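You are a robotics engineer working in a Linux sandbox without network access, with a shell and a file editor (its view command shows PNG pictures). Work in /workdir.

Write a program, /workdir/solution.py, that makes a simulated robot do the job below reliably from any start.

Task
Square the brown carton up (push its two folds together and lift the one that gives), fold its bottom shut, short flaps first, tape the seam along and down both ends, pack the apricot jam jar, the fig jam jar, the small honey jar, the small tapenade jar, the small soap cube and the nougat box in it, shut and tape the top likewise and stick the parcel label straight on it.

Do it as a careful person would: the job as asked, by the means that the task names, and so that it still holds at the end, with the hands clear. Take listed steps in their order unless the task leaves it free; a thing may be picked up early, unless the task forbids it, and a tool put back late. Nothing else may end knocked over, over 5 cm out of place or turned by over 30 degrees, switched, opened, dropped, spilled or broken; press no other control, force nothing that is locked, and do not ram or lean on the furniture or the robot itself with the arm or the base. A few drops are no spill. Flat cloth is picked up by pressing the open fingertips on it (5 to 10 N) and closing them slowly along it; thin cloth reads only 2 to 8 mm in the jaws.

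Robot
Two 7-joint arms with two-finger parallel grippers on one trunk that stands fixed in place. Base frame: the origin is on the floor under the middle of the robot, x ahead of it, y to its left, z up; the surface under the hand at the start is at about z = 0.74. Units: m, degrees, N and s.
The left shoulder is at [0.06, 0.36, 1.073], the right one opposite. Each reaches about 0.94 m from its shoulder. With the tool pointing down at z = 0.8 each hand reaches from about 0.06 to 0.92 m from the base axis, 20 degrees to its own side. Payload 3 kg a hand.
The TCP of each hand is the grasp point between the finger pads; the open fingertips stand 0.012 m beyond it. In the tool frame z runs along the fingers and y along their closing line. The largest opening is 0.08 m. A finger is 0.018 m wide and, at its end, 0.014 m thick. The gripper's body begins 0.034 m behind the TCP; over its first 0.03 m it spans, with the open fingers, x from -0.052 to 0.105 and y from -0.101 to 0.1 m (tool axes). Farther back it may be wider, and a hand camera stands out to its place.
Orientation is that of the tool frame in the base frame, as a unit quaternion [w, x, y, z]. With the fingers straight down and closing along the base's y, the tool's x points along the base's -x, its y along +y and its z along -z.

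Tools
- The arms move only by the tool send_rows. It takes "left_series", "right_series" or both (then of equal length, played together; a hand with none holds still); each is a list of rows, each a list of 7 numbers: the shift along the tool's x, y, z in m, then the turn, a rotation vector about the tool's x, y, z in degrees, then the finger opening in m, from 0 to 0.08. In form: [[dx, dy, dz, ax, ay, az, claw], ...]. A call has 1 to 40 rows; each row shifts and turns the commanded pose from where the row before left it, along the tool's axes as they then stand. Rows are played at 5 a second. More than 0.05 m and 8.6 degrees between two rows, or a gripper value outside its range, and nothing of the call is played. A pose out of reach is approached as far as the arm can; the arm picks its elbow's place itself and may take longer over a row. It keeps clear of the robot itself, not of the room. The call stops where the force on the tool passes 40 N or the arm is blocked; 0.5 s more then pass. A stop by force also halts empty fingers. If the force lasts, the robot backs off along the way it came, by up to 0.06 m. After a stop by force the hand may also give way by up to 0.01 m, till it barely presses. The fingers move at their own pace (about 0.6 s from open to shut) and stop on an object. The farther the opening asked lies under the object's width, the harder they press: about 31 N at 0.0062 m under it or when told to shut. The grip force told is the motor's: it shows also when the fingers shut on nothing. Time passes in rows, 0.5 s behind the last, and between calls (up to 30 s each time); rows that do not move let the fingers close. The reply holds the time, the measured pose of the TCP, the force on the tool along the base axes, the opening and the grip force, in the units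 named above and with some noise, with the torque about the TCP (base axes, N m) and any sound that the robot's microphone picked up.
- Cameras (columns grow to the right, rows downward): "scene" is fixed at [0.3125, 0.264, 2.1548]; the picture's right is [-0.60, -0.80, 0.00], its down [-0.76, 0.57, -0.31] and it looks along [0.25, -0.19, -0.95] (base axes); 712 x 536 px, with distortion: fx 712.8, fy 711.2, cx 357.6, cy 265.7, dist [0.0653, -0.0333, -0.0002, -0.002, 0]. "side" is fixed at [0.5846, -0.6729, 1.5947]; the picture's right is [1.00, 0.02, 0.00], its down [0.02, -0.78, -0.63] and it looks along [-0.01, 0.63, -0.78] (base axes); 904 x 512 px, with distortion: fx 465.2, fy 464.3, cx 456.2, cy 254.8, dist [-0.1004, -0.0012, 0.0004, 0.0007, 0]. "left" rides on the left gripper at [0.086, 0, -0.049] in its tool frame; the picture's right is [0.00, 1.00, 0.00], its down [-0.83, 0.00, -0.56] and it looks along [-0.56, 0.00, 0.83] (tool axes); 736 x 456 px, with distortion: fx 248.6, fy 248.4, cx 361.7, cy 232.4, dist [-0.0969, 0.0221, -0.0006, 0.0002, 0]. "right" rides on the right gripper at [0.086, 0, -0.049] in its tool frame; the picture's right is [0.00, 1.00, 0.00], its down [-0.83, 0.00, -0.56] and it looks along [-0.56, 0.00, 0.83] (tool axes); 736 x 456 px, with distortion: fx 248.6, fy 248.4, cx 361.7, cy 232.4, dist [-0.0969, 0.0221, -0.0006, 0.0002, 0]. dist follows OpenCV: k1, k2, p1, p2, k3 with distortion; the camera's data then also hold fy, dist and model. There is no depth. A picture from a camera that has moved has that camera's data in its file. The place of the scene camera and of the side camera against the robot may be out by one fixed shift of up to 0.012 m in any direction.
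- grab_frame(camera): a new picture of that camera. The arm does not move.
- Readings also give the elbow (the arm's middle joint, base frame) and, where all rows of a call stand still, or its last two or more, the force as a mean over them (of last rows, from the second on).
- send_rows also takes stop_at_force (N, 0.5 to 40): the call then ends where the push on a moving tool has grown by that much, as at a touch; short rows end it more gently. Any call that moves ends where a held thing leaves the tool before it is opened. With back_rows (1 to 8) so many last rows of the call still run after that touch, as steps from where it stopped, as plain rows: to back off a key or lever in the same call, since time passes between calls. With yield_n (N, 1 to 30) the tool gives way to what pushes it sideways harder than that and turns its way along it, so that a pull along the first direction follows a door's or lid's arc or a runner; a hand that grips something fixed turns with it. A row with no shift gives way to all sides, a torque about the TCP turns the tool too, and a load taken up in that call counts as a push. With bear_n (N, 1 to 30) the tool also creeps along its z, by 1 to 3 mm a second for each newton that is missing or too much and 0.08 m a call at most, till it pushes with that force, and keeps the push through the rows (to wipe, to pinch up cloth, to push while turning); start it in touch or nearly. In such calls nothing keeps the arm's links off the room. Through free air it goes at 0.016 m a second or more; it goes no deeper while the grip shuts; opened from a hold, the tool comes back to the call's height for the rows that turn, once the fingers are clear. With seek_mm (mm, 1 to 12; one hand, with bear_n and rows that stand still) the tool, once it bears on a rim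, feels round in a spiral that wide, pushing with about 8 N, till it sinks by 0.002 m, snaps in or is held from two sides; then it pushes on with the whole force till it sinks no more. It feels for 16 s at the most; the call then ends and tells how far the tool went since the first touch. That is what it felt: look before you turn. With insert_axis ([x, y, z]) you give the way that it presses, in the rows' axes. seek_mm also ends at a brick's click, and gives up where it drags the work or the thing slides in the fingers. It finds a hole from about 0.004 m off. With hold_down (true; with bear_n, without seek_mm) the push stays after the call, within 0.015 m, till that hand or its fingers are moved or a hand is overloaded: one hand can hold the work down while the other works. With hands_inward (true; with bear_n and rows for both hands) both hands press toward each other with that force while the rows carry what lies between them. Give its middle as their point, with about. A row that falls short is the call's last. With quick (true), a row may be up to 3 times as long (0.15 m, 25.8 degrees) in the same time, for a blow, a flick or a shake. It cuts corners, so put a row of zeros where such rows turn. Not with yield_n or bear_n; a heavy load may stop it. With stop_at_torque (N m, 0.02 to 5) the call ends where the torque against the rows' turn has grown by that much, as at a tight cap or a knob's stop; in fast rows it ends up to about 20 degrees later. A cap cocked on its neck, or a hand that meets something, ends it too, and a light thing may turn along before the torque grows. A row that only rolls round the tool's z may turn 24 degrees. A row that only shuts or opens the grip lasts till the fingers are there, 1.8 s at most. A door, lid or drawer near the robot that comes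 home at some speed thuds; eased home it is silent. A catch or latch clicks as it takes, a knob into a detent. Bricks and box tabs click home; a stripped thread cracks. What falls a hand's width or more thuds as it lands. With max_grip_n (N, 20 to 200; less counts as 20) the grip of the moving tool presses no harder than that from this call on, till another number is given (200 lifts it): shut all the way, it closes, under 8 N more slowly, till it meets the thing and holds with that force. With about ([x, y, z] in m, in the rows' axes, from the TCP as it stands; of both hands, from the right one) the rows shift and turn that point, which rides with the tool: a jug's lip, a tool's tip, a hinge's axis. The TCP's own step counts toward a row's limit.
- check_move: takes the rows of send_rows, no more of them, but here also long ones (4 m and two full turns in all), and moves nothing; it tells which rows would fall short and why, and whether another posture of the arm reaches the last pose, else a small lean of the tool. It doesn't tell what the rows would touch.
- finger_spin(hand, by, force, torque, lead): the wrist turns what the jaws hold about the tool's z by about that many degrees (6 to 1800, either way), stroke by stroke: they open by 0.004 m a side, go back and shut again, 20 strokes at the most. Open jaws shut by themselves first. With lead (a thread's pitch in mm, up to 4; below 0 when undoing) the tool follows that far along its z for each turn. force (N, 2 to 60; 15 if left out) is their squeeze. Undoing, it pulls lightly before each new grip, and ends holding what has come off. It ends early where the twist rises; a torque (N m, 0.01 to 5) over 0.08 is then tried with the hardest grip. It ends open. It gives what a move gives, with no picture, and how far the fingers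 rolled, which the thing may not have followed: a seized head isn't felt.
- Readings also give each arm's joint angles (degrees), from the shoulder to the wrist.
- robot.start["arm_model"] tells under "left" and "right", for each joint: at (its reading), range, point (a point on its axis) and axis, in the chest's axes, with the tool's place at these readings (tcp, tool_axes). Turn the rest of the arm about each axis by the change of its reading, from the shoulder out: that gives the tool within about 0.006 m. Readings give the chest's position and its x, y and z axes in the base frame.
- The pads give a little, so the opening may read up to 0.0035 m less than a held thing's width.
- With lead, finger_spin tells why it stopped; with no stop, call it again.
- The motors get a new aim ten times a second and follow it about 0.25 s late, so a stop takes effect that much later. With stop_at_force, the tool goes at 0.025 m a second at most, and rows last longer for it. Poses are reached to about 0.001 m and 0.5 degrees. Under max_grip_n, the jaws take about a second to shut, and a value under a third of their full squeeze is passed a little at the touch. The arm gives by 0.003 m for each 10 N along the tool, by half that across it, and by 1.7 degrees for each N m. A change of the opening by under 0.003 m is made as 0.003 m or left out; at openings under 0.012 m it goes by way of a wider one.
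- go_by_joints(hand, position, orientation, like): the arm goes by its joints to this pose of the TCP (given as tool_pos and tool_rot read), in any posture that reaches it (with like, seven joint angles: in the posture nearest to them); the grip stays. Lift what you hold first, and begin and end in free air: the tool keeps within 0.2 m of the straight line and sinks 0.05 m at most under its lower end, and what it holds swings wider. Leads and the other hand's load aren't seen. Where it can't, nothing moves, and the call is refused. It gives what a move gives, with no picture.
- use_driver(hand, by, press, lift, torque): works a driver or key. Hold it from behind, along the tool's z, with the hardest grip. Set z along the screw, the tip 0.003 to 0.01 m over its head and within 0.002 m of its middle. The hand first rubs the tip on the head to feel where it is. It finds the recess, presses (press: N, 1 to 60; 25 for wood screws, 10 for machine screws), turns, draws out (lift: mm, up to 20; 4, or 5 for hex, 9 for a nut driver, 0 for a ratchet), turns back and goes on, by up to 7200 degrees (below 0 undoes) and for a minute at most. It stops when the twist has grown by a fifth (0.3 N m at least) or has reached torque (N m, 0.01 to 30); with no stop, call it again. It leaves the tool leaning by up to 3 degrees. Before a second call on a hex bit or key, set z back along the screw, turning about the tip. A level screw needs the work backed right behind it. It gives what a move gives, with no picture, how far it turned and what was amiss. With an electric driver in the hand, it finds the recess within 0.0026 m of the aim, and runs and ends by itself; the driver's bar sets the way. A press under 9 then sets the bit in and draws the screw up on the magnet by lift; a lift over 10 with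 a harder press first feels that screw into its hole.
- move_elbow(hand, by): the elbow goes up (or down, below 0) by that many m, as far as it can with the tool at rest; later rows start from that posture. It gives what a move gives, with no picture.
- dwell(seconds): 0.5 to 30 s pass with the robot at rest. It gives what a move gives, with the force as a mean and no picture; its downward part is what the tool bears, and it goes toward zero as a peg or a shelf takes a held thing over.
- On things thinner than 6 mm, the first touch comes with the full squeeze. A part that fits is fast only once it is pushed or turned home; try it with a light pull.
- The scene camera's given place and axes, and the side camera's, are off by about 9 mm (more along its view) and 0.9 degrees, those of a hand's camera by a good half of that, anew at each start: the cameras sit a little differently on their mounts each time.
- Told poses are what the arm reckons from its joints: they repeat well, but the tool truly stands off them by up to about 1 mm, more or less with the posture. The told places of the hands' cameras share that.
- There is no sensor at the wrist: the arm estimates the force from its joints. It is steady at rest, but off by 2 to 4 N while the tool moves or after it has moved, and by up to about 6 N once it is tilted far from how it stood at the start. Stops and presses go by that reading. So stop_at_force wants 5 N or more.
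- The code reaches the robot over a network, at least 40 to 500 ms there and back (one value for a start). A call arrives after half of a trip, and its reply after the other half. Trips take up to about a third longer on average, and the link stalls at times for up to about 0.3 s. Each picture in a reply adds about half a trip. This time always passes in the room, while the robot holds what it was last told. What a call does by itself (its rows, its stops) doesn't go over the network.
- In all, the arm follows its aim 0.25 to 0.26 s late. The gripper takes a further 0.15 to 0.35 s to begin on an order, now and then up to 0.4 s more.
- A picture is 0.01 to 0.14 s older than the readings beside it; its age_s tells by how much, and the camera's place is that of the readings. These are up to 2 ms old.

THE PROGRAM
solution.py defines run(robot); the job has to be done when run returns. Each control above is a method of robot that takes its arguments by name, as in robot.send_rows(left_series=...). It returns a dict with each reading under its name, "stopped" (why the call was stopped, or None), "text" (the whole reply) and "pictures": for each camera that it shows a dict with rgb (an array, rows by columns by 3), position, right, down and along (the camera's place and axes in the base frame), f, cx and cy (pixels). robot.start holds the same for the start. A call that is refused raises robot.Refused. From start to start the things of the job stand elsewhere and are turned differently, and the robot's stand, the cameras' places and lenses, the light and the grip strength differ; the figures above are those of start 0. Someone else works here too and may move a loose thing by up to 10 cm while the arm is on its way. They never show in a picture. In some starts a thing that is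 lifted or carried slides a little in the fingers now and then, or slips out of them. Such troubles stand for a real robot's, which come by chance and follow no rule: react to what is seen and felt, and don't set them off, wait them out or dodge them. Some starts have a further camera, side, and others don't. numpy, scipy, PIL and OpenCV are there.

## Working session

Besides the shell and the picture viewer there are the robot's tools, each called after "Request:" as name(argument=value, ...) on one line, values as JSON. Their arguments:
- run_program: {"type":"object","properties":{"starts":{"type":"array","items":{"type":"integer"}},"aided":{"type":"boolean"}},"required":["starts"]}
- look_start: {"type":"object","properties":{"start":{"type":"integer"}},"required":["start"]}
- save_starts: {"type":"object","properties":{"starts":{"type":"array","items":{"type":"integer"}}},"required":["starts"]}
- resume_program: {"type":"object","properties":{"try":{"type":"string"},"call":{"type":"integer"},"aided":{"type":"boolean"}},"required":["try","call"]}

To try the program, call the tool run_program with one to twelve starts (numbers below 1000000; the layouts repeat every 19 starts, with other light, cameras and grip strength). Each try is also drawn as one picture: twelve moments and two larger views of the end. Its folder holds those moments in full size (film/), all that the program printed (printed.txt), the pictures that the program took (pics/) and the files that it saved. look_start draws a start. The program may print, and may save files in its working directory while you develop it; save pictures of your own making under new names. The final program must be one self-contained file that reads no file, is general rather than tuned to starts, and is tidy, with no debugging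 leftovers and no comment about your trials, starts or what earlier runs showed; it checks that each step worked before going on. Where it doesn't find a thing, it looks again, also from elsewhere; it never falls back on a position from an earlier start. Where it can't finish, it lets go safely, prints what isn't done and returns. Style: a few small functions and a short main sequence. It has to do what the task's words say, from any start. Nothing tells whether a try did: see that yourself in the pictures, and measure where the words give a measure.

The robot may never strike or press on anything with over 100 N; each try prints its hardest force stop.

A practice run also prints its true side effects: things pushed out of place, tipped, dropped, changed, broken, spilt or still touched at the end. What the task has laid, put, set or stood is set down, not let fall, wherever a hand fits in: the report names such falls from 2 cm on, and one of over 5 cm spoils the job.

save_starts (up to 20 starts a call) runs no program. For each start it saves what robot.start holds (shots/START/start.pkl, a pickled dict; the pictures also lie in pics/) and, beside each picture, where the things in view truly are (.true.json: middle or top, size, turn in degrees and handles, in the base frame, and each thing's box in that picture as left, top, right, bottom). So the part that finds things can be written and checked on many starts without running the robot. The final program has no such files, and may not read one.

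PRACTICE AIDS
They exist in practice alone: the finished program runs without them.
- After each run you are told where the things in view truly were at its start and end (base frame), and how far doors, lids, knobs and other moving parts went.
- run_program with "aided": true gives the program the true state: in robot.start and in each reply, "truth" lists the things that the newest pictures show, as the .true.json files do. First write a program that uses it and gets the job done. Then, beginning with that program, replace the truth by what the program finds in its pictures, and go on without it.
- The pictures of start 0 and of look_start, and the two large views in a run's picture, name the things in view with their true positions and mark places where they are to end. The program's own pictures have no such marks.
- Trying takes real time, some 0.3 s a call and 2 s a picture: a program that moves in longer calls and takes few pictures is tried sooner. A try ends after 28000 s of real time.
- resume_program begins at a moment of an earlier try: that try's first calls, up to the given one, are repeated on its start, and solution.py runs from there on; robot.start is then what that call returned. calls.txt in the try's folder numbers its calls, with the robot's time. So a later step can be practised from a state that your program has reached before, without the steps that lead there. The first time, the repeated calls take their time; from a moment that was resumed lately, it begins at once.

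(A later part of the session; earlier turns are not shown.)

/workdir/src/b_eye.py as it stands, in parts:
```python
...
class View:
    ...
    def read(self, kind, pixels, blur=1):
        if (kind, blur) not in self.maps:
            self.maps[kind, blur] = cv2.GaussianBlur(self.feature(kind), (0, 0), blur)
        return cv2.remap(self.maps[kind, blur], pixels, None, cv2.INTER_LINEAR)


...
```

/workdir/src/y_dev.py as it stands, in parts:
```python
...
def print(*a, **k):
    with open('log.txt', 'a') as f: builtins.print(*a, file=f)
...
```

```bash
cd /workdir; ./L 062_start58 "fold_long|roll|run_tape|let_go" 200 | sed -n '/^#163/,$p' | head -24; ./L 062_start58 | sed -n '/== 3/,$p' | grep -aE "tape \w|Troub|FAIL" | cut -c1-150; echo; ./L 062_start59 "roll|run_tape|let_go|seal|grip_gun" 220 | sed -n '/== 3/,$p' | grep -a -B16 -A8 -m1 "STOP" | cut -c1-220
```

```text
#163 roll |r 433,36,1025 e -2,2,-1 F -10,0,-2 w 22.3 | th 90 BB:90 FB:90 LB:90 in 628,41,899 y-178 NOTE ['snap']
#164 roll |r 424,-95,1043 e -1,1,-2 F -3,1,-5 w 22.3 | th 90 BB:90 FB:90 LB:90 in 626,40,899 y-178
#165 run_tape |l 572,258,1105 e 3,-1,-1 F 1,0,0 | th 90 BB:90 FB:90 RB:90 in 626,40,899 y-178
 > 174 find tape gun 667,-315,4 n0 true 666,-316,769 y2 t0 [.92] 3s
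 > 177 see_carton 626,40,2 (90,90,52,52) | th 90 BB:90 FB:90 LB:90 RB:90 in 626,40,899 y-178 [.5,.53] 1s
#178 fold_long_flaps |l 625,52,1020 e -1,-1,-1 F 2,1,1 |r 661,-88,942 e 0,1,-2 F -4,-1,2 | th 90 BB:90 FB:90 LB:90 RB:90 in 626,40,899 y-178
#179 fold_long_flaps |r 658,-7,936 e 0,1,-1 F -2,-1,1 | th 90 BB:90 FB:90 LB:90 RB:90 in 626,40,899 y-178
 > flap force .8 1.9
#180 fold_long_flaps |l 624,89,1122 e -0,-1,-2 F 2,-1,1 | th 90 BB:90 FB:90 LB:90 RB:90 in 626,40,899 y-178
#181 fold_long_flaps |l 576,172,943 e -0,-1,-1 F 1,-0,-0 | th 90 BB:90 FB:90 LB:90 RB:90 in 626,40,899 y-178
#182 fold_long_flaps |l 578,78,937 e -1,-1,-1 F 2,2,1 | th 90 BB:90 FB:90 LB:90 RB:90 in 626,40,899 y-178
#183 fold_long_flaps |l 579,75,921 e -1,-1,-1 F 1,0,2 |r 658,-0,919 e 0,1,-0 F -2,-1,5 | th 90 BB:90 FB:90 LB:90 RB:90 in 626,40,899 y-178
#184 fold_long_flaps |l 586,44,921 e -1,-2,4 F 4,-0,8 | th 90 BB:90 FB:90 LB:90 RB:90 in 625,39,899 y-178
#185 fold_long_flaps |r 660,-108,1025 e -1,1,-1 F -1,-1,-1 | th 90 BB:90 FB:90 LB:90 RB:90 in 625,39,899 y-178
 > 187 see_carton 625,39,2 (90,90,90,90) | th 90 BB:90 FB:90 LB:90 RB:90 in 625,39,899 y-178 [.41] 0s
 > 189 find tape gun 667,-315,3 n0 true 666,-316,769 y2 t0 [.91] 3s
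#194 roll |r 822,47,1032 e -0,1,-1 F -2,-1,-5 w 22.0 | th 90 BB:90 FB:90 LB:90 RB:90 in 625,39,899 y-178
#195 roll |r 817,47,1033 e 0,1,-1 F -2,-0,-5 w 22.0 | th 90 BB:90 FB:90 LB:90 RB:90 in 625,39,899 y-178
#196 roll |r 807,46,1033 e 0,1,-1 F -2,1,-5 w 22.0 | th 90 BB:90 FB:90 LB:90 RB:90 in 625,39,899 y-178
#197 roll |r 802,46,1034 e 1,1,0 F 2,1,-5 w 22.0 | th 90 BB:90 FB:90 LB:90 RB:90 in 625,39,899 y-178
#198 roll |r 801,46,1034 e 1,1,-0 F 2,0,-5 w 22.0 | th 90 BB:90 FB:90 LB:90 RB:90 in 625,39,899 y-178
#199 roll |r 799,45,1034 e 1,0,-0 F 3,0,-4 w 22.0 | th 90 BB:90 FB:90 LB:90 RB:90 in 624,38,899 y-178
#200 roll |r 799,46,1033 e 2,1,-0 F 4,0,-4 w 22.0 | th 90 BB:90 FB:90 LB:90 RB:90 in 624,38,899 y-178
#201 roll |r 798,45,1083 e 1,0,-1 F 2,1,-5 w 22.0 | th 90 BB:90 FB:90 LB:90 RB:90 in 624,38,899 y-178 NOTE ['rip']
== 3 shut and tape the bottom t=226.9
Trouble: the long flap is not under the fingers
Trouble: stopped in row 27 (left hand): the force on the tool passed its limit at 40 N (the readings are from after the stop); the commanded pose is n
 > 132 find tape gun 665,-317,2 n0 true 665,-318,769 y1 t0 [.91] 4s
 > 174 find tape gun 667,-315,4 n0 true 666,-316,769 y2 t0 [.92] 3s
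 > 189 find tape gun 667,-315,3 n0 true 666,-316,769 y2 t0 [.91] 3s
 > 230 find tape gun 668,-313,4 n0 true 667,-314,769 y3 t0 [.91] 3s
 > 245 find tape gun 667,-314,4 n0 true 667,-314,769 y3 t0 [.9] 2s
 > 285 find tape gun 668,-311,5 n0 true 667,-312,769 y4 t0 [.92] 3s
 > 302 find tape gun 668,-311,5 n0 true 667,-312,769 y4 t0 [.91] 3s
 > 341 find tape gun 669,-310,6 n0 true 668,-311,769 y5 t0 [.89] 3s
 > 356 find tape gun 669,-310,6 n0 true 668,-311,769 y5 t0 [.89] 3s
 > 397 find tape gun 670,-308,7 n0 true 669,-308,769 y6 t0 [.9] 4s
 > 412 find tape gun 670,-308,7 n0 true 669,-308,769 y6 t0 [.91] 4s
 > 454 find tape gun 672,-303,8 n0 true 671,-304,769 y7 t0 [.89] 4s
FAILED the tape does not lie as it should
Stopped,as the tape does not lie as it should. Not done: shut and tape the bottom; turn the carton over; pack the apricot jam jar; pack the fig jam ja

== 3 shut and tape the bottom t=216.7
 > flap force 1.6 -1.1
#91 fold_long_flaps |l 578,137,965 e 5,10,20 F -3,2,6 | th 90 BB:5 FB:-37 LB:54 RB:62 in 611,13,904 y-179 STOP stopped in row 28 (left hand): the force on the tool passed its limit at 40 N (the reading
Trouble: stopped in row 28 (left hand): the force on the tool passed its limit at 40 N (the readings are from after the stop); the commanded pose is now the measured one
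#92 let_go |l 578,138,965 e 0,0,0 F -2,4,7 | th 90 BB:5 FB:-36 LB:54 RB:62 in 615,13,903 y-180
#93 let_go |l 578,157,1087 e 1,-0,-2 F -1,-0,0 | th 90 BB:4 FB:-26 LB:54 RB:54 in 615,19,900 y-180
#94 let_go |r 641,-68,936 e 0,0,0 F -0,0,-1 | th 90 BB:4 FB:-26 LB:54 RB:54 in 615,19,900 y-180
#95 let_go |r 639,-105,1040 e 0,0,0 F -1,1,-2 | th 90 BB:4 FB:-26 LB:54 RB:54 in 615,19,900 y-180
 > 98 see_carton 613,19,0 (53,53,-27,0) | th 90 BB:4 FB:-26 LB:54 RB:54 in 615,19,900 y-180 [.49,.4] 2s
 > flap force 6.5 -1.8
 > 109 see_carton 618,22,1 (90,90,90,90) | th 90 BB:90 FB:90 LB:90 RB:90 in 619,22,900 y-179 [.48] 1s
```

```bash
cd /workdir; for s in 59 61 63; do ./L 062_start$s "roll|run_tape|let_go|seal|grip_gun|find" 250 | sed -n '/== 3/,$p' | grep -a -B5 -A7 -E "Trouble" | tail -14 | cut -c1-250; echo; done
```

```text
--
#195 roll |r 478,59,1058 e 21,-3,11 F -1,2,1 w 22.4 | th 90 BB:52 FB:90 LB:90 RB:90 in 678,8,898 y166
#196 roll |r 457,63,1047 e 0,1,0 F 1,2,-0 w 22.2 | th 90 BB:51 FB:90 LB:90 RB:90 in 678,8,898 y166
#197 roll |r 383,81,973 e 1,2,-0 F 1,0,-4 w 22.0 | th 90 BB:51 FB:88 LB:90 RB:90 in 679,8,899 y166
#198 roll |r 388,80,973 e 0,2,0 F -1,1,-5 w 22.0 | th 90 BB:51 FB:88 LB:90 RB:90 in 679,8,899 y166
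#199 run_tape |l 792,-1,946 e -13,7,46 F 1,-1,1 w .0 | th 90 BB:51 FB:56 LB:87 RB:87 in 725,-15,899 y156 NOTE ['left hand out of reach,approached as far as the arm can: row 10 (row 10: the arm is stretched; short by .02 m and 4.0 degrees)']
Trouble: a pose was out of reach
#200 let_go |l 792,-1,946 e 0,0,0 F 1,-1,1 | th 90 BB:51 FB:56 LB:87 RB:87 in 716,-14,899 y156
#201 let_go |l 791,2,973 e -4,-9,-101 F -1,-1,-1 | th 90 BB:51 FB:52 LB:87 RB:87 in 716,-14,899 y156 NOTE ['left hand out of reach,approached as far as the arm can: row 2 (row 2: the arm is stretched; short by .01 m and .0 degrees)']
#202 let_go |r 388,79,761 e -1,-1,1 F 1,1,2 w 28.2 | th 90 BB:51 FB:52 LB:87 RB:87 in 716,-14,899 y156
#203 let_go |r 388,79,761 e -1,-1,1 F 0,2,-1 | th 90 BB:51 FB:52 LB:87 RB:87 in 716,-14,899 y156
#204 let_go |r 378,39,849 e -1,-1,-1 F -0,2,-3 | th 90 BB:51 FB:52 LB:87 RB:87 in 716,-14,899 y156
FAILED a pose was out of reach
#209 let_go |l 789,2,993 e 1,0,1 F -1,-1,0 | th 90 BB:51 FB:52 LB:87 RB:87 in 716,-14,899 y156

--
#187 roll |r 499,52,1054 e 21,-3,10 F -2,-7,-8 w 22.6 | th 91 BB:52 FB:90 FT:-21 LB:90 RB:90 in 695,-7,898 y164
#188 roll |r 479,58,1043 e 0,3,-1 F -3,-6,-10 w 22.6 | th 91 BB:51 FB:90 FT:-21 LB:90 RB:90 in 695,-7,898 y164
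#189 roll |r 405,77,972 e 0,2,-0 F -3,-6,-15 w 22.0 | th 90 BB:51 FB:82 LB:89 RB:89 in 696,-7,898 y164
#190 roll |r 410,76,972 e 1,2,-1 F -3,-6,-14 w 22.0 | th 90 BB:51 FB:82 LB:89 RB:89 in 696,-7,898 y164
#191 run_tape |l 790,-7,948 e -33,21,48 F -2,2,1 w .0 | th 90 BB:51 FB:53 LB:87 RB:87 in 722,-22,899 y157 NOTE ['left hand out of reach,approached as far as the arm can: row 8 (row 8: the arm is stretched; short by .005 m and 1.0 degrees)']
Trouble: a pose was out of reach
#192 let_go |l 789,-7,948 e -0,-1,0 F -2,0,1 | th 90 BB:51 FB:53 LB:87 RB:87 in 715,-22,899 y158
#193 let_go |l 788,-3,974 e -6,-12,-101 F -2,-0,-0 | th 90 BB:51 FB:52 LB:87 RB:87 in 715,-22,899 y158 NOTE ['left hand out of reach,approached as far as the arm can: row 2 (row 2: the arm is stretched; short by .01 m and .0 degrees)']
#194 let_go |r 411,76,764 e 1,0,4 F -3,-4,-11 w 27.6 | th 90 BB:51 FB:52 LB:87 RB:87 in 715,-22,899 y158 STOP stopped in row 6 (right hand): the force on the tool changed by as much as was asked; the 
#195 let_go |r 412,76,764 e 0,0,-0 F -3,-5,-12 | th 90 BB:51 FB:52 LB:87 RB:87 in 715,-22,899 y158
#196 let_go |r 403,38,853 e 1,0,-1 F -2,-5,-12 | th 90 BB:51 FB:52 LB:87 RB:87 in 715,-22,899 y158
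FAILED a pose was out of reach
#201 let_go |l 787,-2,986 e 0,0,0 F -3,0,0 | th 90 BB:51 FB:52 LB:87 RB:87 in 715,-22,899 y158

--
#195 roll |r 512,-7,1058 e 21,-5,11 F 0,5,3 w 22.0 | th 91 BB:50 FB:90 LB:90 RB:90 in 708,-69,898 y163
#196 roll |r 492,0,1047 e 1,2,0 F -1,5,2 w 22.0 | th 91 BB:50 FB:90 LB:90 RB:90 in 708,-69,898 y163
#197 roll |r 420,22,972 e 2,2,-1 F -2,5,-3 w 22.0 | th 91 BB:50 FB:87 LB:89 RB:90 in 708,-69,898 y163
#198 roll |r 425,20,972 e 2,1,-1 F -1,5,-3 w 22.0 | th 91 BB:50 FB:87 LB:89 RB:90 in 708,-69,898 y163
#199 run_tape |l 772,-53,948 e -61,42,48 F -1,2,-2 w .0 | th 90 BB:50 FB:52 LB:87 RB:87 in 710,-75,899 y162 NOTE ['left hand out of reach,approached as far as the arm can: row 7 (row 7: the arm is stretched; short by .022 m and 4.0 degrees)']
Trouble: a pose was out of reach
#200 let_go |l 772,-53,948 e 0,0,0 F -1,2,-2 | th 90 BB:50 FB:51 LB:87 RB:87 in 709,-75,899 y162
#201 let_go |l 772,-45,991 e -5,-12,-81 F -1,1,-2 | th 90 BB:50 FB:51 LB:87 RB:87 in 709,-75,899 y162 NOTE ['left hand out of reach,approached as far as the arm can: row 3 (row 3: the arm is stretched; short by .01 m and .0 degrees)']
#202 let_go |r 426,21,841 e 1,0,81 F -0,6,-2 w 22.0 | th 90 BB:50 FB:51 LB:87 RB:87 in 709,-75,899 y162 STOP stopped in row 4 (right hand): the force on the tool changed by as much as was asked; the 
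#203 let_go |r 426,21,841 e -1,-0,-0 F -1,6,1 | th 90 BB:50 FB:51 LB:87 RB:87 in 709,-75,899 y162
#204 let_go |r 414,-18,930 e -1,-0,-1 F -1,4,-0 | th 90 BB:50 FB:51 LB:87 RB:87 in 709,-75,899 y162
FAILED a pose was out of reach
#209 let_go |l 771,-44,1012 e 0,-0,-0 F -1,0,-3 | th 90 BB:50 FB:51 LB:87 RB:87 in 709,-75,899 y162
```

```bash
cd /workdir; for s in 59 61 63 60 62; do echo "--- $s"; ./L 062_start$s | sed -n '/== 3/,$p' | grep -aE "see_carton|Trouble|tape [TF]" | sed 's/[BFLR]T:[-0-9]* //g' | cut -c1-140 | head -9; done; ./L 062_start59 "roll|run_tape|fold_long" | sed -n '/^#16[5-9]/,/^#195/p' | cut -c1-150 | head -34
```

```text
--- 59
Trouble: stopped in row 28 (left hand): the force on the tool passed its limit at 40 N (the readings are from after the stop); the commanded
 > 98 see_carton 613,19,0 (53,53,-27,0) | th 90 BB:4 FB:-26 LB:54 RB:54 in 615,19,900 y-180 [.49,.4] 2s
 > 109 see_carton 618,22,1 (90,90,90,90) | th 90 BB:90 FB:90 LB:90 RB:90 in 619,22,900 y-179 [.48] 1s
 > 161 see_carton 682,11,-14 (90,90,52,52) | th 90 BB:52 FB:52 LB:87 RB:87 in 683,10,899 y166 [.38,.56] 1s
 > 171 see_carton 681,11,-13 (90,90,90,90) | th 91 BB:90 FB:90 LB:90 RB:90 in 680,12,899 y167 [.47] 0s
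Trouble: a pose was out of reach
--- 61
Trouble: stopped in row 27 (left hand): the force on the tool passed its limit at 40 N (the readings are from after the stop); the commanded
 > 93 see_carton 620,8,-0 (53,53,-27,0) | th 90 BB:5 FB:-27 LB:54 RB:60 in 620,9,899 y-180 [.47,.4] 1s
 > 104 see_carton 629,10,0 (90,90,90,90) | th 90 BB:90 FB:90 LB:90 RB:90 in 627,10,899 y-180 [.44] 1s
 > 153 see_carton 699,-6,-16 (90,90,52,52) | th 90 BB:51 FB:51 LB:87 RB:87 in 699,-5,899 y164 [.4,.57] 1s
 > 163 see_carton 700,-4,-15 (90,90,90,90) | th 91 BB:90 FB:90 LB:90 RB:90 in 697,-3,899 y165 [.44] 1s
Trouble: a pose was out of reach
--- 63
Trouble: stopped in row 27 (left hand): the force on the tool passed its limit at 40 N (the readings are from after the stop); the commanded
 > 100 see_carton 631,-54,-1 (53,53,-27,0) | th 90 BB:6 FB:-26 LB:60 RB:64 in 632,-51,899 y179 [.48,.45] 2s
 > 111 see_carton 632,-53,-0 (90,90,90,90) | th 91 BB:90 FB:90 LB:90 RB:90 in 631,-53,899 y179 [.48] 1s
 > 162 see_carton 709,-72,-17 (90,90,52,52) | th 90 BB:50 FB:52 LB:87 RB:87 in 710,-70,899 y163 [.41,.56] 1s
 > 172 see_carton 711,-67,-17 (90,90,90,90) | th 91 BB:90 FB:89 LB:90 RB:90 in 709,-66,899 y163 [.49] 1s
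Trouble: a pose was out of reach
--- 60
Trouble: the long flap is not under the fingers
 > 99 see_carton 604,-11,-1 (53,53,-27,0) | th 89 BB:5 FB:-26 LB:54 RB:64 in 606,-11,900 y179 [.5,.44] 1s
Trouble: stopped in row 27 (left hand): the force on the tool passed its limit at 40 N (the readings are from after the stop); the commanded
 > 111 see_carton 619,19,3 (53,53,-27,0) | th 90 BB:6 FB:-26 LB:60 RB:64 in 620,20,899 y-177 [.46,.45] 2s
 > 122 see_carton 623,20,3 (90,90,90,90) | th 91 BB:90 FB:90 LB:90 RB:90 in 622,21,899 y-177 [.46] 1s
Trouble: stopped in row 12 (right hand): the held thing left the tool; the commanded pose is now the measured one
 > 147 see_carton 620,23,2 (90,90,52,52) | th 88 BB:53 FB:53 LB:89 RB:89 in 624,22,899 y-176 [.4,.56] 1s
 > 157 see_carton 618,22,3 (90,90,90,90) | th 89 BB:90 FB:90 LB:90 RB:90 in 620,22,899 y-176 [.46] 1s
 > 205 see_carton 617,22,4 (90,90,52,52) | th 89 BB:90 FB:90 LB:90 RB:90 in 619,21,899 y-176 [.48,.53] 1s
--- 62
Trouble: the long flap is not under the fingers
 > 95 see_carton 610,21,-5 (53,53,-27,0) | th 88 BB:2 FB:-26 LB:54 RB:55 in 613,19,900 y177 [.5,.41] 2s
Trouble: stopped in row 27 (left hand): the force on the tool passed its limit at 40 N (the readings are from after the stop); the commanded
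 > 107 see_carton 630,47,-1 (53,53,-27,0) | th 90 BB:8 FB:-26 LB:68 RB:69 in 631,47,900 y179 [.45,.44] 2s
 > 118 see_carton 628,46,1 (90,90,90,90) | th 91 BB:90 FB:90 LB:90 RB:90 in 627,45,899 y-180 [.47] 1s
 > 164 see_carton 626,46,0 (90,90,52,52) | th 91 BB:90 FB:90 LB:90 RB:90 in 625,46,899 y180 [.5,.52] 1s
 > 175 see_carton 621,45,2 (90,90,90,90) | th 91 BB:90 FB:90 LB:90 RB:90 in 620,44,899 y-179 [.41] 1s
 > 223 see_carton 619,43,2 (90,90,52,52) | th 91 BB:90 FB:90 LB:90 RB:90 in 618,44,899 y-179 [.49,.52] 1s
 > 233 see_carton 615,44,3 (90,90,90,90) | th 91 BB:90 FB:90 LB:90 RB:90 in 614,43,899 y-177 [.41] 0s
#165 fold_long_flaps |l 670,151,942 e -1,-2,-3 F -0,-1,1 | th 90 BB:58 FB:52 LB:88 RB:88 in 684,12,900 y166
#166 fold_long_flaps |l 647,60,938 e -1,-1,-1 F 1,-0,3 | th 90 BB:58 FB:64 LB:88 RB:88 in 684,12,900 y166
#167 fold_long_flaps |l 646,57,922 e -1,-1,0 F -2,-1,3 |r 702,-38,921 e 1,0,2 F -1,1,5 | th 90 BB:86 FB:90 LB:90 RB:90 in 684,12,900 y166
#168 fold_long_flaps |l 646,24,921 e -1,-2,4 F 1,0,9 | th 91 BB:90 FB:90 LB:90 RB:90 in 680,12,899 y167
#169 fold_long_flaps |r 674,-141,1028 e -1,1,1 F -0,1,-0 | th 91 BB:90 FB:90 LB:90 RB:90 in 680,12,899 y167
 > 171 see_carton 681,11,-13 (90,90,90,90) | th 91 BB:90 FB:90 LB:90 RB:90 in 680,12,899 y167 [.47] 0s
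 > 173 find tape gun 677,-231,8 n0 true 678,-231,769 y7 t0 [.86] 3s
#178 roll |r 873,-32,1036 e -0,0,2 F 0,1,-5 w 22.0 | th 91 BB:90 FB:90 LB:90 RB:90 in 680,12,899 y167
#179 roll |r 868,-30,1036 e 1,1,2 F -1,1,-5 w 22.0 | th 91 BB:90 FB:90 LB:90 RB:90 in 680,12,899 y167
#180 roll |r 858,-29,1036 e 1,0,2 F 0,2,-5 w 22.0 | th 91 BB:90 FB:90 LB:90 RB:90 in 680,12,899 y167
#181 roll |r 854,-28,1036 e 1,1,2 F 2,0,-5 w 22.0 | th 91 BB:90 FB:90 LB:90 RB:90 in 680,12,899 y167
#182 roll |r 851,-27,1036 e 1,1,3 F 4,-0,-6 w 22.0 | th 91 BB:90 FB:90 LB:90 RB:90 in 680,12,899 y167
#183 roll |r 850,-26,1036 e 1,1,2 F 2,0,-6 w 22.2 | th 91 BB:90 FB:90 LB:90 RB:90 in 680,12,899 y167
#184 roll |r 848,-26,1036 e 1,1,2 F 4,0,-6 w 22.2 | th 91 BB:90 FB:90 LB:90 RB:90 in 680,12,899 y167
#185 roll |r 847,-26,1036 e 1,0,2 F 4,-1,-6 w 22.4 | th 91 BB:90 FB:90 LB:90 RB:90 in 680,12,899 y167
#186 roll |r 846,-26,1036 e 2,1,2 F 3,-1,-7 w 22.4 | th 91 BB:90 FB:90 LB:90 RB:90 in 680,12,899 y167
#187 roll |r 845,-26,1086 e 1,0,2 F 2,0,-6 w 22.7 | th 91 BB:90 FB:90 LB:90 RB:90 in 680,12,899 y167
#188 roll |r 840,-24,1101 e -0,1,2 F 0,0,-4 w 22.0 | th 91 BB:90 FB:90 LB:90 RB:90 in 680,12,899 y167
#189 roll |r 831,-23,1099 e 1,0,2 F 1,1,-5 w 22.0 | th 91 BB:90 FB:90 LB:90 RB:90 in 680,12,899 y167
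#190 roll |r 830,-22,1097 e 0,1,2 F 1,1,-4 w 22.0 | th 91 BB:90 FB:90 LB:90 RB:90 in 680,12,899 y167
#191 roll |r 830,-23,1096 e 0,0,3 F 1,1,1 w 22.0 | th 91 BB:90 FB:90 LB:90 RB:90 in 680,12,899 y167
#192 roll |r 830,-22,1095 e 0,1,4 F 2,0,3 w 22.0 | th 91 BB:90 FB:90 LB:90 RB:90 in 680,12,899 y167
#193 roll |r 765,-7,1100 e -0,1,4 F 1,0,1 w 22.0 | th 91 BB:90 FB:90 LB:90 RB:90 in 680,11,899 y167
#194 run_tape |l 672,70,920 e -3,-2,2 F -8,-1,9 | th 90 BB:53 FB:90 LB:90 RB:90 in 678,8,899 y166
#195 roll |r 478,59,1058 e 21,-3,11 F -1,2,1 w 22.4 | th 90 BB:52 FB:90 LB:90 RB:90 in 678,8,898 y166
```

```bash
cd /workdir; for s in 59 61; do echo "--- $s"; ./L 062_start$s "roll|run_tape|fold_long" | sed -n '/== 3/,$p' | grep -a -B36 -m1 "(90,90,52,52)" | grep -a "^#" | sed 's/[BFLR]T:[-0-9]* //g;s/NOTE//' | cut -c1-140 | tail -27; done
```

```text
--- 59
#123 roll |r 790,26,1035 e 2,0,1 F 5,-0,-6 w 22.4 | th 90 BB:90 FB:90 LB:90 RB:90 in 619,22,900 y-179
#124 roll |r 788,26,1035 e 1,-0,1 F 5,0,-6 w 22.4 | th 90 BB:90 FB:90 LB:90 RB:90 in 619,22,900 y-179
#125 roll |r 788,26,1035 e 1,-0,2 F 5,0,-6 w 22.7 | th 90 BB:90 FB:90 LB:90 RB:90 in 619,22,900 y-179
#126 roll |r 785,26,1086 e -0,0,2 F 2,2,-6 w 22.9 | th 90 BB:90 FB:90 LB:90 RB:90 in 619,22,900 y-179
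#127 roll |r 781,26,1101 e -0,1,1 F 1,1,-6 w 22.0 | th 90 BB:90 FB:90 LB:90 RB:90 in 619,22,900 y-179
#128 roll |r 771,26,1098 e 0,1,1 F 1,0,-5 w 22.0 | th 90 BB:90 FB:90 LB:90 RB:90 in 619,22,900 y-179
#129 roll |r 771,26,1097 e -0,0,3 F 1,0,-0 w 22.0 | th 90 BB:90 FB:90 LB:90 RB:90 in 619,22,900 y-179
#130 roll |r 771,26,1097 e -0,0,3 F 2,0,1 w 22.0 | th 90 BB:90 FB:90 LB:90 RB:90 in 619,22,900 y-179
#131 roll |r 704,25,1102 e 0,1,3 F 2,1,3 w 22.0 | th 90 BB:90 FB:90 LB:90 RB:90 in 619,22,899 y-179
#132 run_tape |l 594,78,920 e -3,-2,3 F -8,-1,13 | th 89 BB:53 FB:90 LB:90 RB:90 in 618,18,899 y-179
#133 roll |r 409,20,1060 e 20,2,11 F 1,1,-2 w 22.4 | th 89 BB:52 FB:90 LB:90 RB:90 in 618,18,899 y-180
#134 roll |r 389,20,1050 e 0,2,0 F 0,-1,-2 w 22.2 | th 89 BB:52 FB:90 LB:90 RB:90 in 618,18,899 y-180
#135 roll |r 312,18,973 e -0,2,0 F 0,2,-5 w 22.0 | th 89 BB:52 FB:89 LB:90 RB:90 in 619,18,899 y-179
#136 roll |r 317,18,974 e 0,2,1 F -0,1,-7 w 22.0 | th 89 BB:52 FB:89 LB:90 RB:90 in 619,18,899 y-179
#137 run_tape |l 745,27,920 e 2,-6,20 F -4,-3,34 w .0 | th 90 BB:52 FB:90 LB:90 RB:90 in 685,11,899 y167
#138 run_tape |l 738,27,919 e 5,-5,19 F 5,-6,30 w .0 | th 90 BB:52 FB:90 LB:90 RB:90 in 679,11,899 y167
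#139 roll |r 324,18,973 e 0,2,0 F -1,1,-6 w 22.0 | th 90 BB:52 FB:90 LB:90 RB:90 in 678,10,899 y167
#140 roll |r 326,19,973 e -1,2,0 F -1,2,-7 w 22.0 | th 90 BB:52 FB:90 LB:90 RB:90 in 678,10,899 y167
#141 roll |r 328,18,974 e -0,2,1 F -1,1,-6 w 22.0 | th 90 BB:52 FB:90 LB:90 RB:90 in 678,10,899 y167
#142 roll |r 331,18,973 e -0,1,0 F 0,1,-7 w 22.0 | th 90 BB:52 FB:90 LB:90 RB:90 in 678,10,899 y167
#143 roll |r 333,18,974 e -0,2,1 F -0,1,-7 w 22.0 | th 90 BB:52 FB:90 LB:90 RB:90 in 678,10,899 y167
#144 roll |r 335,18,974 e -0,2,1 F -0,1,-6 w 22.0 | th 90 BB:52 FB:90 LB:90 RB:90 in 678,10,898 y167
#145 roll |r 336,18,973 e -1,2,0 F -1,2,-6 w 22.0 | th 90 BB:52 FB:90 LB:90 RB:90 in 678,10,898 y167
#146 roll |r 337,18,927 e 0,2,0 F 1,1,-5 w 22.0 | th 90 BB:52 FB:90 LB:90 RB:90 in 678,10,898 y167
#147 roll |r 430,20,1027 e -0,1,0 F -2,0,-7 w 22.0 | th 90 BB:52 FB:90 LB:90 RB:90 in 678,10,898 y167
#148 roll |r 416,-111,1045 e -2,1,1 F 0,3,-6 w 22.0 | th 90 BB:52 FB:90 LB:90 RB:90 in 677,10,898 y167
#149 run_tape |l 564,241,1104 e 1,-1,-2 F -1,-0,-0 | th 90 BB:52 FB:52 RB:87 in 683,10,899 y166
--- 61
#115 roll |r 801,11,1035 e 1,1,1 F -1,-5,-14 w 22.0 | th 90 BB:90 FB:90 LB:90 RB:90 in 627,9,899 y-180
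#116 roll |r 799,11,1035 e 1,0,1 F -1,-6,-14 w 22.2 | th 90 BB:90 FB:90 LB:90 RB:90 in 627,9,899 y-180
#117 roll |r 798,11,1035 e 1,1,1 F -1,-6,-14 w 22.4 | th 90 BB:90 FB:90 LB:90 RB:90 in 627,9,899 y-180
#118 roll |r 797,11,1085 e 1,1,1 F -2,-4,-13 w 22.4 | th 90 BB:90 FB:90 LB:90 RB:90 in 627,9,899 y-180
#119 roll |r 792,11,1100 e -0,1,1 F -5,-5,-14 w 22.0 | th 90 BB:90 FB:90 LB:90 RB:90 in 627,9,899 y-180
#120 roll |r 783,11,1098 e 0,1,1 F -4,-5,-14 w 22.0 | th 90 BB:90 FB:90 LB:90 RB:90 in 627,9,899 y-180
#121 roll |r 783,11,1095 e 0,1,1 F -4,-5,-14 w 22.0 | th 90 BB:90 FB:90 LB:90 RB:90 in 627,9,899 y-180
#122 roll |r 782,12,1094 e 0,1,2 F -4,-5,-11 w 22.0 | th 90 BB:90 FB:90 LB:90 RB:90 in 627,9,899 y-180
#123 roll |r 782,11,1094 e 0,1,2 F -4,-5,-8 w 22.0 | th 90 BB:90 FB:90 LB:90 RB:90 in 627,9,899 y-180
#124 roll |r 782,11,1093 e 0,1,3 F -3,-5,-6 w 22.0 | th 90 BB:90 FB:90 LB:90 RB:90 in 627,9,899 y-180
#125 roll |r 716,12,1098 e 0,1,2 F -2,-5,-6 w 22.0 | th 90 BB:90 FB:90 LB:90 RB:90 in 627,9,899 y-180
#126 run_tape |l 607,66,920 e -2,-2,2 F -8,-1,9 | th 90 BB:53 FB:90 LB:90 RB:90 in 627,7,899 y-180
#127 roll |r 421,10,1057 e 21,1,11 F -4,-5,-8 w 22.4 | th 90 BB:52 FB:90 LB:90 RB:90 in 627,5,899 y-180
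#128 roll |r 400,10,1046 e 1,1,0 F -4,-5,-9 w 22.4 | th 90 BB:52 FB:90 LB:90 RB:90 in 627,6,899 y-180
#129 roll |r 324,10,973 e 1,1,0 F -4,-4,-14 w 22.0 | th 90 BB:52 FB:85 LB:89 RB:89 in 627,5,898 y-180
#130 roll |r 328,10,973 e -0,1,0 F -4,-4,-13 w 22.0 | th 90 BB:52 FB:85 LB:89 RB:89 in 627,5,898 y-180
#131 run_tape |l 756,13,919 e 2,-5,19 F -3,-4,31 w .0 | th 90 BB:52 FB:90 LB:90 RB:90 in 701,-5,899 y165
#132 run_tape |l 749,14,917 e 4,-4,17 F 1,-3,28 w .0 | th 90 BB:52 FB:90 LB:90 RB:90 in 694,-4,898 y165
#133 roll |r 335,10,974 e 0,1,1 F -4,-5,-14 w 22.0 | th 90 BB:52 FB:90 LB:90 RB:90 in 693,-4,898 y165
#134 roll |r 338,9,974 e -1,1,1 F -4,-5,-14 w 22.0 | th 90 BB:52 FB:90 LB:90 RB:90 in 693,-4,898 y165
#135 roll |r 342,10,973 e -0,1,0 F -4,-6,-14 w 22.0 | th 90 BB:52 FB:90 LB:90 RB:90 in 693,-4,898 y165
#136 roll |r 346,10,973 e -0,1,0 F -4,-6,-14 w 22.0 | th 90 BB:52 FB:90 LB:90 RB:90 in 693,-4,898 y165
#137 roll |r 347,10,974 e -0,1,1 F -4,-6,-14 w 22.0 | th 90 BB:52 FB:90 LB:90 RB:90 in 693,-4,898 y165
#138 roll |r 348,10,927 e 0,1,0 F -4,-4,-14 w 22.0 | th 90 BB:52 FB:90 LB:90 RB:90 in 693,-4,898 y165
#139 roll |r 441,10,1028 e -0,1,1 F -4,-5,-14 w 22.0 | th 90 BB:52 FB:90 LB:90 RB:90 in 693,-4,898 y165
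#140 roll |r 426,-120,1044 e -0,1,0 F -2,-5,-14 w 22.0 | th 90 BB:52 FB:90 LB:90 RB:90 in 693,-4,898 y165
#141 run_tape |l 578,228,1105 e -0,-2,-1 F -1,-0,-0 | th 90 BB:51 FB:51 RB:87 in 699,-5,899 y164
```

```bash
cd /workdir; f(){ echo "--- $1"; ./L $1 "roll|grip_gun|seal|take_gun|pick" | sed -n '/== 3/,$p' | grep -a -A16 -m1 "find tape gun" | sed 's/[BFLR][TB]:[-0-9]* //g;s/NOTE//' | cut -c1-120 | head -${2:-17}; }; f 062_start59; f 062_start61 15; f 062_start63 15; f 062_start58 14; f 059_start41 16; diff <(grep -A16 "def press_roller" src_059/c_box.py) <(grep -A16 "def press_roller" src/c_box.py)
```

```text
--- 062_start59
 > 111 find tape gun 674,-232,7 n0 true 675,-232,769 y6 t0 [.84] 4s
#112 grip_gun |r 630,-253,971 e -0,1,2 F 0,0,0 | th 90 in 619,22,900 y-179
#113 grip_gun |r 630,-254,770 e -1,0,1 F 0,-2,1 | th 90 in 619,22,900 y-179
#114 grip_gun |r 629,-254,771 e -1,0,2 F 2,-1,1 w 22.0 | th 90 in 619,22,900 y-179
#115 seal |r 745,-231,991 e -1,0,1 F -0,1,-7 w 22.0 | th 90 in 619,22,900 y-179
#116 roll |r 815,27,1035 e -0,0,1 F 1,2,-6 w 22.0 | th 90 in 619,22,900 y-179
#117 roll |r 809,26,1035 e 0,-0,1 F 1,2,-6 w 22.0 | th 90 in 619,22,900 y-179
#118 roll |r 799,26,1035 e 0,0,1 F 1,1,-6 w 22.0 | th 90 in 619,22,900 y-179
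#119 roll |r 795,26,1035 e 1,0,2 F 4,0,-6 w 22.0 | th 90 in 619,22,900 y-179
#120 roll |r 793,26,1035 e 1,0,1 F 4,0,-7 w 22.0 | th 90 in 619,22,900 y-179
#121 roll |r 792,25,1036 e 1,-1,2 F 4,1,-7 w 22.2 | th 90 in 619,22,900 y-179
#122 roll |r 791,25,1035 e 2,-0,1 F 4,0,-6 w 22.2 | th 90 in 619,22,900 y-179
#123 roll |r 790,26,1035 e 2,0,1 F 5,-0,-6 w 22.4 | th 90 in 619,22,900 y-179
#124 roll |r 788,26,1035 e 1,-0,1 F 5,0,-6 w 22.4 | th 90 in 619,22,900 y-179
#125 roll |r 788,26,1035 e 1,-0,2 F 5,0,-6 w 22.7 | th 90 in 619,22,900 y-179
#126 roll |r 785,26,1086 e -0,0,2 F 2,2,-6 w 22.9 | th 90 in 619,22,900 y-179
#127 roll |r 781,26,1101 e -0,1,1 F 1,1,-6 w 22.0 | th 90 in 619,22,900 y-179
--- 062_start61
 > 106 find tape gun 676,-336,-3 n0 true 674,-336,769 y-4 t0 [.86] 4s
#107 grip_gun |r 630,-349,969 e 0,0,-0 F 2,1,-1 | th 90 in 627,10,899 y-180
#108 grip_gun |r 629,-349,769 e -0,1,0 F 0,0,-0 | th 90 in 627,9,899 y-180
#109 grip_gun |r 630,-349,770 e 1,1,0 F -2,0,3 w 22.0 | th 90 in 627,9,899 y-180
#110 seal |r 747,-335,989 e 1,1,-1 F -4,-5,-14 w 22.0 | th 90 in 627,9,899 y-180
#111 roll |r 827,11,1034 e 0,1,1 F -4,-6,-14 w 22.0 | th 90 in 627,9,899 y-180
#112 roll |r 821,11,1034 e 0,1,1 F -4,-5,-14 w 22.0 | th 90 in 627,9,899 y-180
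#113 roll |r 810,11,1034 e -0,1,1 F -4,-5,-14 w 22.0 | th 90 in 627,9,899 y-180
#114 roll |r 805,11,1035 e 1,1,1 F -2,-5,-14 w 22.0 | th 90 in 627,9,899 y-180
#115 roll |r 801,11,1035 e 1,1,1 F -1,-5,-14 w 22.0 | th 90 in 627,9,899 y-180
#116 roll |r 799,11,1035 e 1,0,1 F -1,-6,-14 w 22.2 | th 90 in 627,9,899 y-180
#117 roll |r 798,11,1035 e 1,1,1 F -1,-6,-14 w 22.4 | th 90 in 627,9,899 y-180
#118 roll |r 797,11,1085 e 1,1,1 F -2,-4,-13 w 22.4 | th 90 in 627,9,899 y-180
#119 roll |r 792,11,1100 e -0,1,1 F -5,-5,-14 w 22.0 | th 90 in 627,9,899 y-180
#120 roll |r 783,11,1098 e 0,1,1 F -4,-5,-14 w 22.0 | th 90 in 627,9,899 y-180
--- 062_start63
 > 113 find tape gun 602,-407,3 n0 true 601,-407,769 y3 t0 [.93] 4s
#114 grip_gun |r 556,-425,970 e -1,1,0 F 0,-1,0 | th 91 in 631,-52,899 y179
#115 grip_gun |r 556,-425,770 e -1,1,0 F 0,-0,1 | th 91 in 631,-52,899 y179
#116 grip_gun |r 555,-425,770 e -2,1,1 F 2,-1,2 w 22.0 | th 91 in 631,-52,899 y179
#117 seal |r 745,-407,990 e -1,0,1 F -2,4,-2 w 22.0 | th 91 in 631,-53,899 y179
#118 roll |r 830,-53,1035 e 0,1,1 F -0,4,-2 w 22.0 | th 91 in 631,-53,899 y179
#119 roll |r 823,-54,1035 e -0,0,1 F -0,5,-2 w 22.0 | th 91 in 631,-53,899 y179
#120 roll |r 814,-53,1035 e 1,1,1 F -1,4,-3 w 22.0 | th 91 in 631,-53,899 y179
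#121 roll |r 810,-54,1035 e 1,0,1 F 1,5,-2 w 22.0 | th 91 in 631,-53,899 y179
#122 roll |r 808,-53,1035 e 1,0,1 F 2,4,-2 w 22.0 | th 91 in 631,-53,899 y179
#123 roll |r 806,-53,1036 e 1,1,2 F 2,5,-1 w 22.2 | th 91 in 631,-53,899 y179
#124 roll |r 804,-53,1035 e 1,1,2 F 3,4,-2 w 22.4 | th 91 in 631,-53,899 y179
#125 roll |r 802,-53,1035 e 0,1,1 F 3,4,-1 w 22.4 | th 91 in 631,-53,899 y179
#126 roll |r 802,-53,1036 e 1,1,2 F 2,4,-2 w 22.6 | th 91 in 631,-53,899 y179
#127 roll |r 800,-53,1085 e 1,1,2 F 1,5,-2 w 22.8 | th 91 in 631,-53,899 y179
--- 062_start58
 > 132 find tape gun 665,-317,2 n0 true 665,-318,769 y1 t0 [.91] 4s
#133 grip_gun |r 618,-335,970 e -2,-0,1 F 1,0,1 | th 90 in 628,41,899 y-178
#134 grip_gun |r 618,-335,769 e -1,0,0 F 1,-1,1 | th 90 in 628,41,899 y-178
#135 grip_gun |r 618,-336,769 e -2,-0,0 F 2,-2,1 w 22.0 | th 90 in 628,41,899 y-178
#136 seal |r 745,-314,990 e -1,1,0 F -3,0,-5 w 22.0 | th 90 in 628,41,899 y-178
#137 roll |r 825,49,1033 e -1,-0,-1 F -2,0,-5 w 22.0 | th 90 in 628,41,899 y-178
#138 roll |r 820,49,1033 e 0,-0,-1 F -3,-0,-5 w 22.0 | th 90 in 628,41,899 y-178
#139 roll |r 809,48,1033 e -0,-0,-1 F -3,0,-4 w 22.0 | th 90 in 628,41,899 y-178
#140 roll |r 805,48,1034 e 1,-0,-0 F 2,1,-5 w 22.0 | th 90 in 628,41,899 y-178
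#141 roll |r 803,48,1033 e 1,-0,-1 F 3,1,-6 w 22.0 | th 90 in 627,40,899 y-178
#142 roll |r 802,48,1033 e 1,-0,-0 F 3,0,-6 w 22.0 | th 90 in 627,40,899 y-178
#143 roll |r 801,48,1033 e 1,-0,-1 F 3,-0,-6 w 22.1 | th 90 in 627,40,899 y-178
#144 roll |r 800,48,1034 e 1,-0,-0 F 4,-1,-5 w 22.1 | th 90 in 627,40,899 y-178
#145 roll |r 799,48,1034 e 2,-0,-0 F 4,-1,-5 w 22.1 | th 90 in 627,40,899 y-178
--- 059_start41
 > 99 find tape gun 670,-343,-0 n0 true 671,-344,769 y-1 t0 [.86,.24] 6s
#100 grip_gun |r 624,-356,815 e -0,3,1 F -0,0,0 | th 89 in 604,-44,900 y178
#101 grip_gun |r 624,-356,770 e 0,3,0 F 1,-1,2 | th 89 in 604,-44,900 y178
#102 grip_gun |r 624,-356,770 e -0,3,1 F 1,0,2 w 21.9 | th 89 in 604,-44,900 y178
#103 take_gun |r 726,-342,990 e -0,3,0 F -3,-0,-1 w 21.9 | th 89 in 604,-44,900 y178
#104 roll |r 799,-47,1034 e -0,3,0 F -2,-1,-2 w 21.9 | th 89 in 604,-44,900 y178
#105 roll |r 793,-46,1034 e -1,3,1 F -1,-1,-1 w 21.9 | th 89 in 604,-44,900 y178
#106 roll |r 784,-46,1034 e -0,3,0 F 2,-2,-1 w 21.9 | th 89 in 604,-44,900 y178
#107 roll |r 782,-46,1035 e 0,3,1 F 3,-2,-2 w 21.9 | th 89 in 604,-44,900 y178
#108 roll |r 781,-46,1034 e 1,3,1 F 4,-2,-2 w 21.9 | th 89 in 604,-44,900 y178
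#109 roll |r 779,-46,1085 e 0,3,1 F 3,-3,-3 w 21.9 | th 89 in 603,-44,900 y178  ['rip']
#110 roll |r 775,-45,1100 e -0,4,0 F -0,-1,-1 w 21.9 | th 89 in 603,-44,900 y178
#111 roll |r 764,-45,1099 e -1,3,2 F -1,-1,4 w 21.9 | th 89 in 604,-44,900 y178  ['rip']
#112 roll |r 764,-45,1098 e -1,3,2 F -0,-1,7 w 21.9 | th 89 in 604,-44,900 y178
#113 roll |r 688,-42,1103 e -0,4,3 F 0,-2,7 w 21.9 | th 89 in 604,-44,900 y178  ['rip,rip']
#115 roll |r 393,-33,1064 e 20,2,13 F -0,-2,4 w 21.9 | th 89 in 603,-44,900 y178  ['rip,rip,rip,rip,rip,rip']
7c7
<         if miss < 0.0004 or prised or gone >= length and held > 0.0007:
---
>         if miss < 0.0004 or prised or gone >= length:
9,10d8
<         if gone >= length:
<             raise Failed('the tape gun finds no card to press on')
15c13,16
<     """Rolls tape up the far wall, along the seam and down the near wall while the left hand holds the flaps."""
---
>     """Rolls tape up the far wall, along the seam and down the near wall while the left hand holds the carton."""
>     def behind(gap, up):
>         return touch(box.at(end, 0.005, up), box.along, lean(box.across, 15, -1), 0.0, gap)
> 
17d17
<     roll(arms, box, [(end + 0.03, -TAB, -10, -0.125), (end + 0.028, -TAB, -10)], 0.02)
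```

```bash
cd /workdir; cat > t_far.py <<'E'
import glob,re,sys
for d in sorted(glob.glob('runs/*')):
    if int(d[5:8])<int(sys.argv[1]): continue
    try: L=open(d+'/log.txt',errors='ignore').read().split('\n')
    except Exception: continue
    R=[]
    for l in L:
        m=re.match(r'#(\d+) (\w+) \|r (\S+) e (\S+) F (\S+)(?: w (\S+))?',l)
        if m: R.append((int(m[1]),m[2],[int(v) for v in m[3].split(',')],[float(v) for v in m[4].split(',')],[float(v) for v in m[5].split(',')],float(m[6] or 0),'rip' in l))
    i=0
    while i<len(R):
        if R[i][1]=='roll' and R[i-1][1]!='roll' and R[i][2][0]>700:
            j=i
            while j<len(R) and abs(R[j][2][2]-R[i][2][2])<6: j+=1
            if j<len(R)-3: print(d[5:],R[i][0],'z',R[i][2][2],'n',j-i,'dF',R[j-1][4][0]-R[i+1][4][0],'travel',R[i+1][2][0]-R[j-1][2][0],'w',R[i][5],R[j-1][5],R[j][5],'rip',[int(r[6]) for r in R[j:j+7]])
            i=j
        i+=1
E
python t_far.py 52 | awk '{k=$1; c[k]++; if (c[k]<=2) print}'; grep -o "right_grasp_force[^,]*" runs/062_start59/calls.txt | head -3; sed -n 114p runs/062_start59/calls.txt | cut -c1-300
```

```text
059_start38 111 z 1034 n 6 dF 4.0 travel 17 w 22.0 22.0 22.0 rip [1, 0, 0, 1, 0, 1, 1]
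059_start39 121 z 1032 n 9 dF 8.0 travel 21 w 22.0 22.0 22.4 rip [1, 0, 1, 1, 1, 1, 0]
059_start41 104 z 1034 n 5 dF 5.0 travel 12 w 21.9 21.9 21.9 rip [1, 0, 1, 0, 1, 1, 0]
059_start41 298 z 964 n 6 dF 5.0 travel 14 w 21.9 21.9 21.9 rip [1, 0, 1, 0, 1, 1, 1]
059_start44 104 z 1035 n 3 dF 6.0 travel 9 w 21.8 22.1 22.1 rip [1, 1, 0, 0, 0, 0, 1]
059_start46 112 z 1035 n 6 dF 6.0 travel 16 w 21.9 21.9 22.0 rip [1, 0, 0, 0, 1, 0, 1]
059_start47 102 z 1033 n 6 dF 5.0 travel 16 w 21.9 21.9 21.9 rip [1, 0, 0, 1, 1, 1, 1]
059_start47 338 z 964 n 6 dF 3.0 travel 16 w 21.9 21.9 21.9 rip [1, 0, 0, 1, 0, 1, 1]
059_start50 104 z 1035 n 6 dF 4.0 travel 17 w 21.8 22.1 22.1 rip [1, 0, 0, 0, 0, 0, 1]
059_start50 300 z 965 n 8 dF 5.0 travel 20 w 21.8 22.3 22.3 rip [1, 0, 0, 0, 1, 0, 1]
059_start56 113 z 1035 n 6 dF 4.0 travel 16 w 21.8 22.1 22.1 rip [1, 0, 0, 1, 0, 1, 1]
059_start56 307 z 966 n 7 dF 4.0 travel 18 w 21.8 22.1 22.1 rip [1, 0, 0, 1, 0, 0, 1]
061_start0 77 z 1034 n 1 dF -1.0 travel -404 w 21.8 21.8 21.8 rip [0, 0, 0, 0, 0, 0, 0]
061_start11 80 z 1032 n 1 dF 0.0 travel -405 w 22.0 22.0 22.0 rip [0, 0, 0, 0, 0, 0, 0]
061_start13 77 z 1033 n 1 dF 0.0 travel -403 w 21.9 21.9 21.9 rip [0, 0, 0, 0, 0, 0, 0]
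061_start4 79 z 1033 n 1 dF 1.0 travel -404 w 21.8 21.8 21.8 rip [0, 0, 0, 0, 0, 0, 0]
061_start8 77 z 1033 n 1 dF 0.0 travel -404 w 21.8 21.8 21.8 rip [0, 0, 0, 0, 0, 0, 0]
062_start58 137 z 1033 n 9 dF 7.0 travel 21 w 22.0 22.1 22.3 rip [1, 0, 1, 1, 1, 1, 0]
062_start58 194 z 1032 n 7 dF 6.0 travel 18 w 22.0 22.0 22.0 rip [1, 0, 0, 1, 0, 1, 1]
062_start59 116 z 1035 n 10 dF 4.0 travel 21 w 22.0 22.7 22.9 rip [0, 0, 0, 0, 0, 0, 0]
062_start59 178 z 1036 n 9 dF 4.0 travel 22 w 22.0 22.4 22.7 rip [0, 0, 0, 0, 0, 0, 0]
062_start60 164 z 1036 n 6 dF 5.0 travel 16 w 21.9 22.0 22.1 rip [1, 0, 0, 0, 1, 0, 0]
062_start60 222 z 1034 n 7 dF 4.0 travel 19 w 21.9 22.1 22.2 rip [1, 0, 0, 1, 0, 0, 1]
062_start61 111 z 1034 n 7 dF 3.0 travel 23 w 22.0 22.4 22.4 rip [0, 0, 0, 0, 0, 0, 0]
062_start61 170 z 1035 n 8 dF 1.0 travel 22 w 22.0 22.2 22.4 rip [0, 0, 0, 0, 0, 0, 0]
062_start62 125 z 1035 n 6 dF 5.0 travel 17 w 21.8 21.8 21.8 rip [1, 0, 0, 1, 0, 0, 1]
062_start62 182 z 1034 n 6 dF 4.0 travel 16 w 21.8 21.8 21.8 rip [1, 0, 0, 1, 0, 0, 1]
062_start63 118 z 1035 n 9 dF 2.0 travel 21 w 22.0 22.6 22.8 rip [0, 0, 0, 0, 0, 0, 0]
062_start63 179 z 1035 n 8 dF 4.0 travel 21 w 22.0 22.2 22.4 rip [0, 0, 0, 0, 0, 0, 0]
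062_start64 135 z 1032 n 1 dF 0.0 travel -2 w 21.9 21.9 21.9 rip [0, 0, 0, 0, 0, 0, 0]
062_start66 117 z 1034 n 1 dF 0.0 travel -2 w 22.0 22.0 22.0 rip [0, 0, 0, 0, 0, 0, 0]
062_start67 115 z 1034 n 8 dF 4.0 travel 22 w 22.1 22.4 22.7 rip [0, 0, 0, 0, 0, 0, 0]
114 306.7 s send_rows
```

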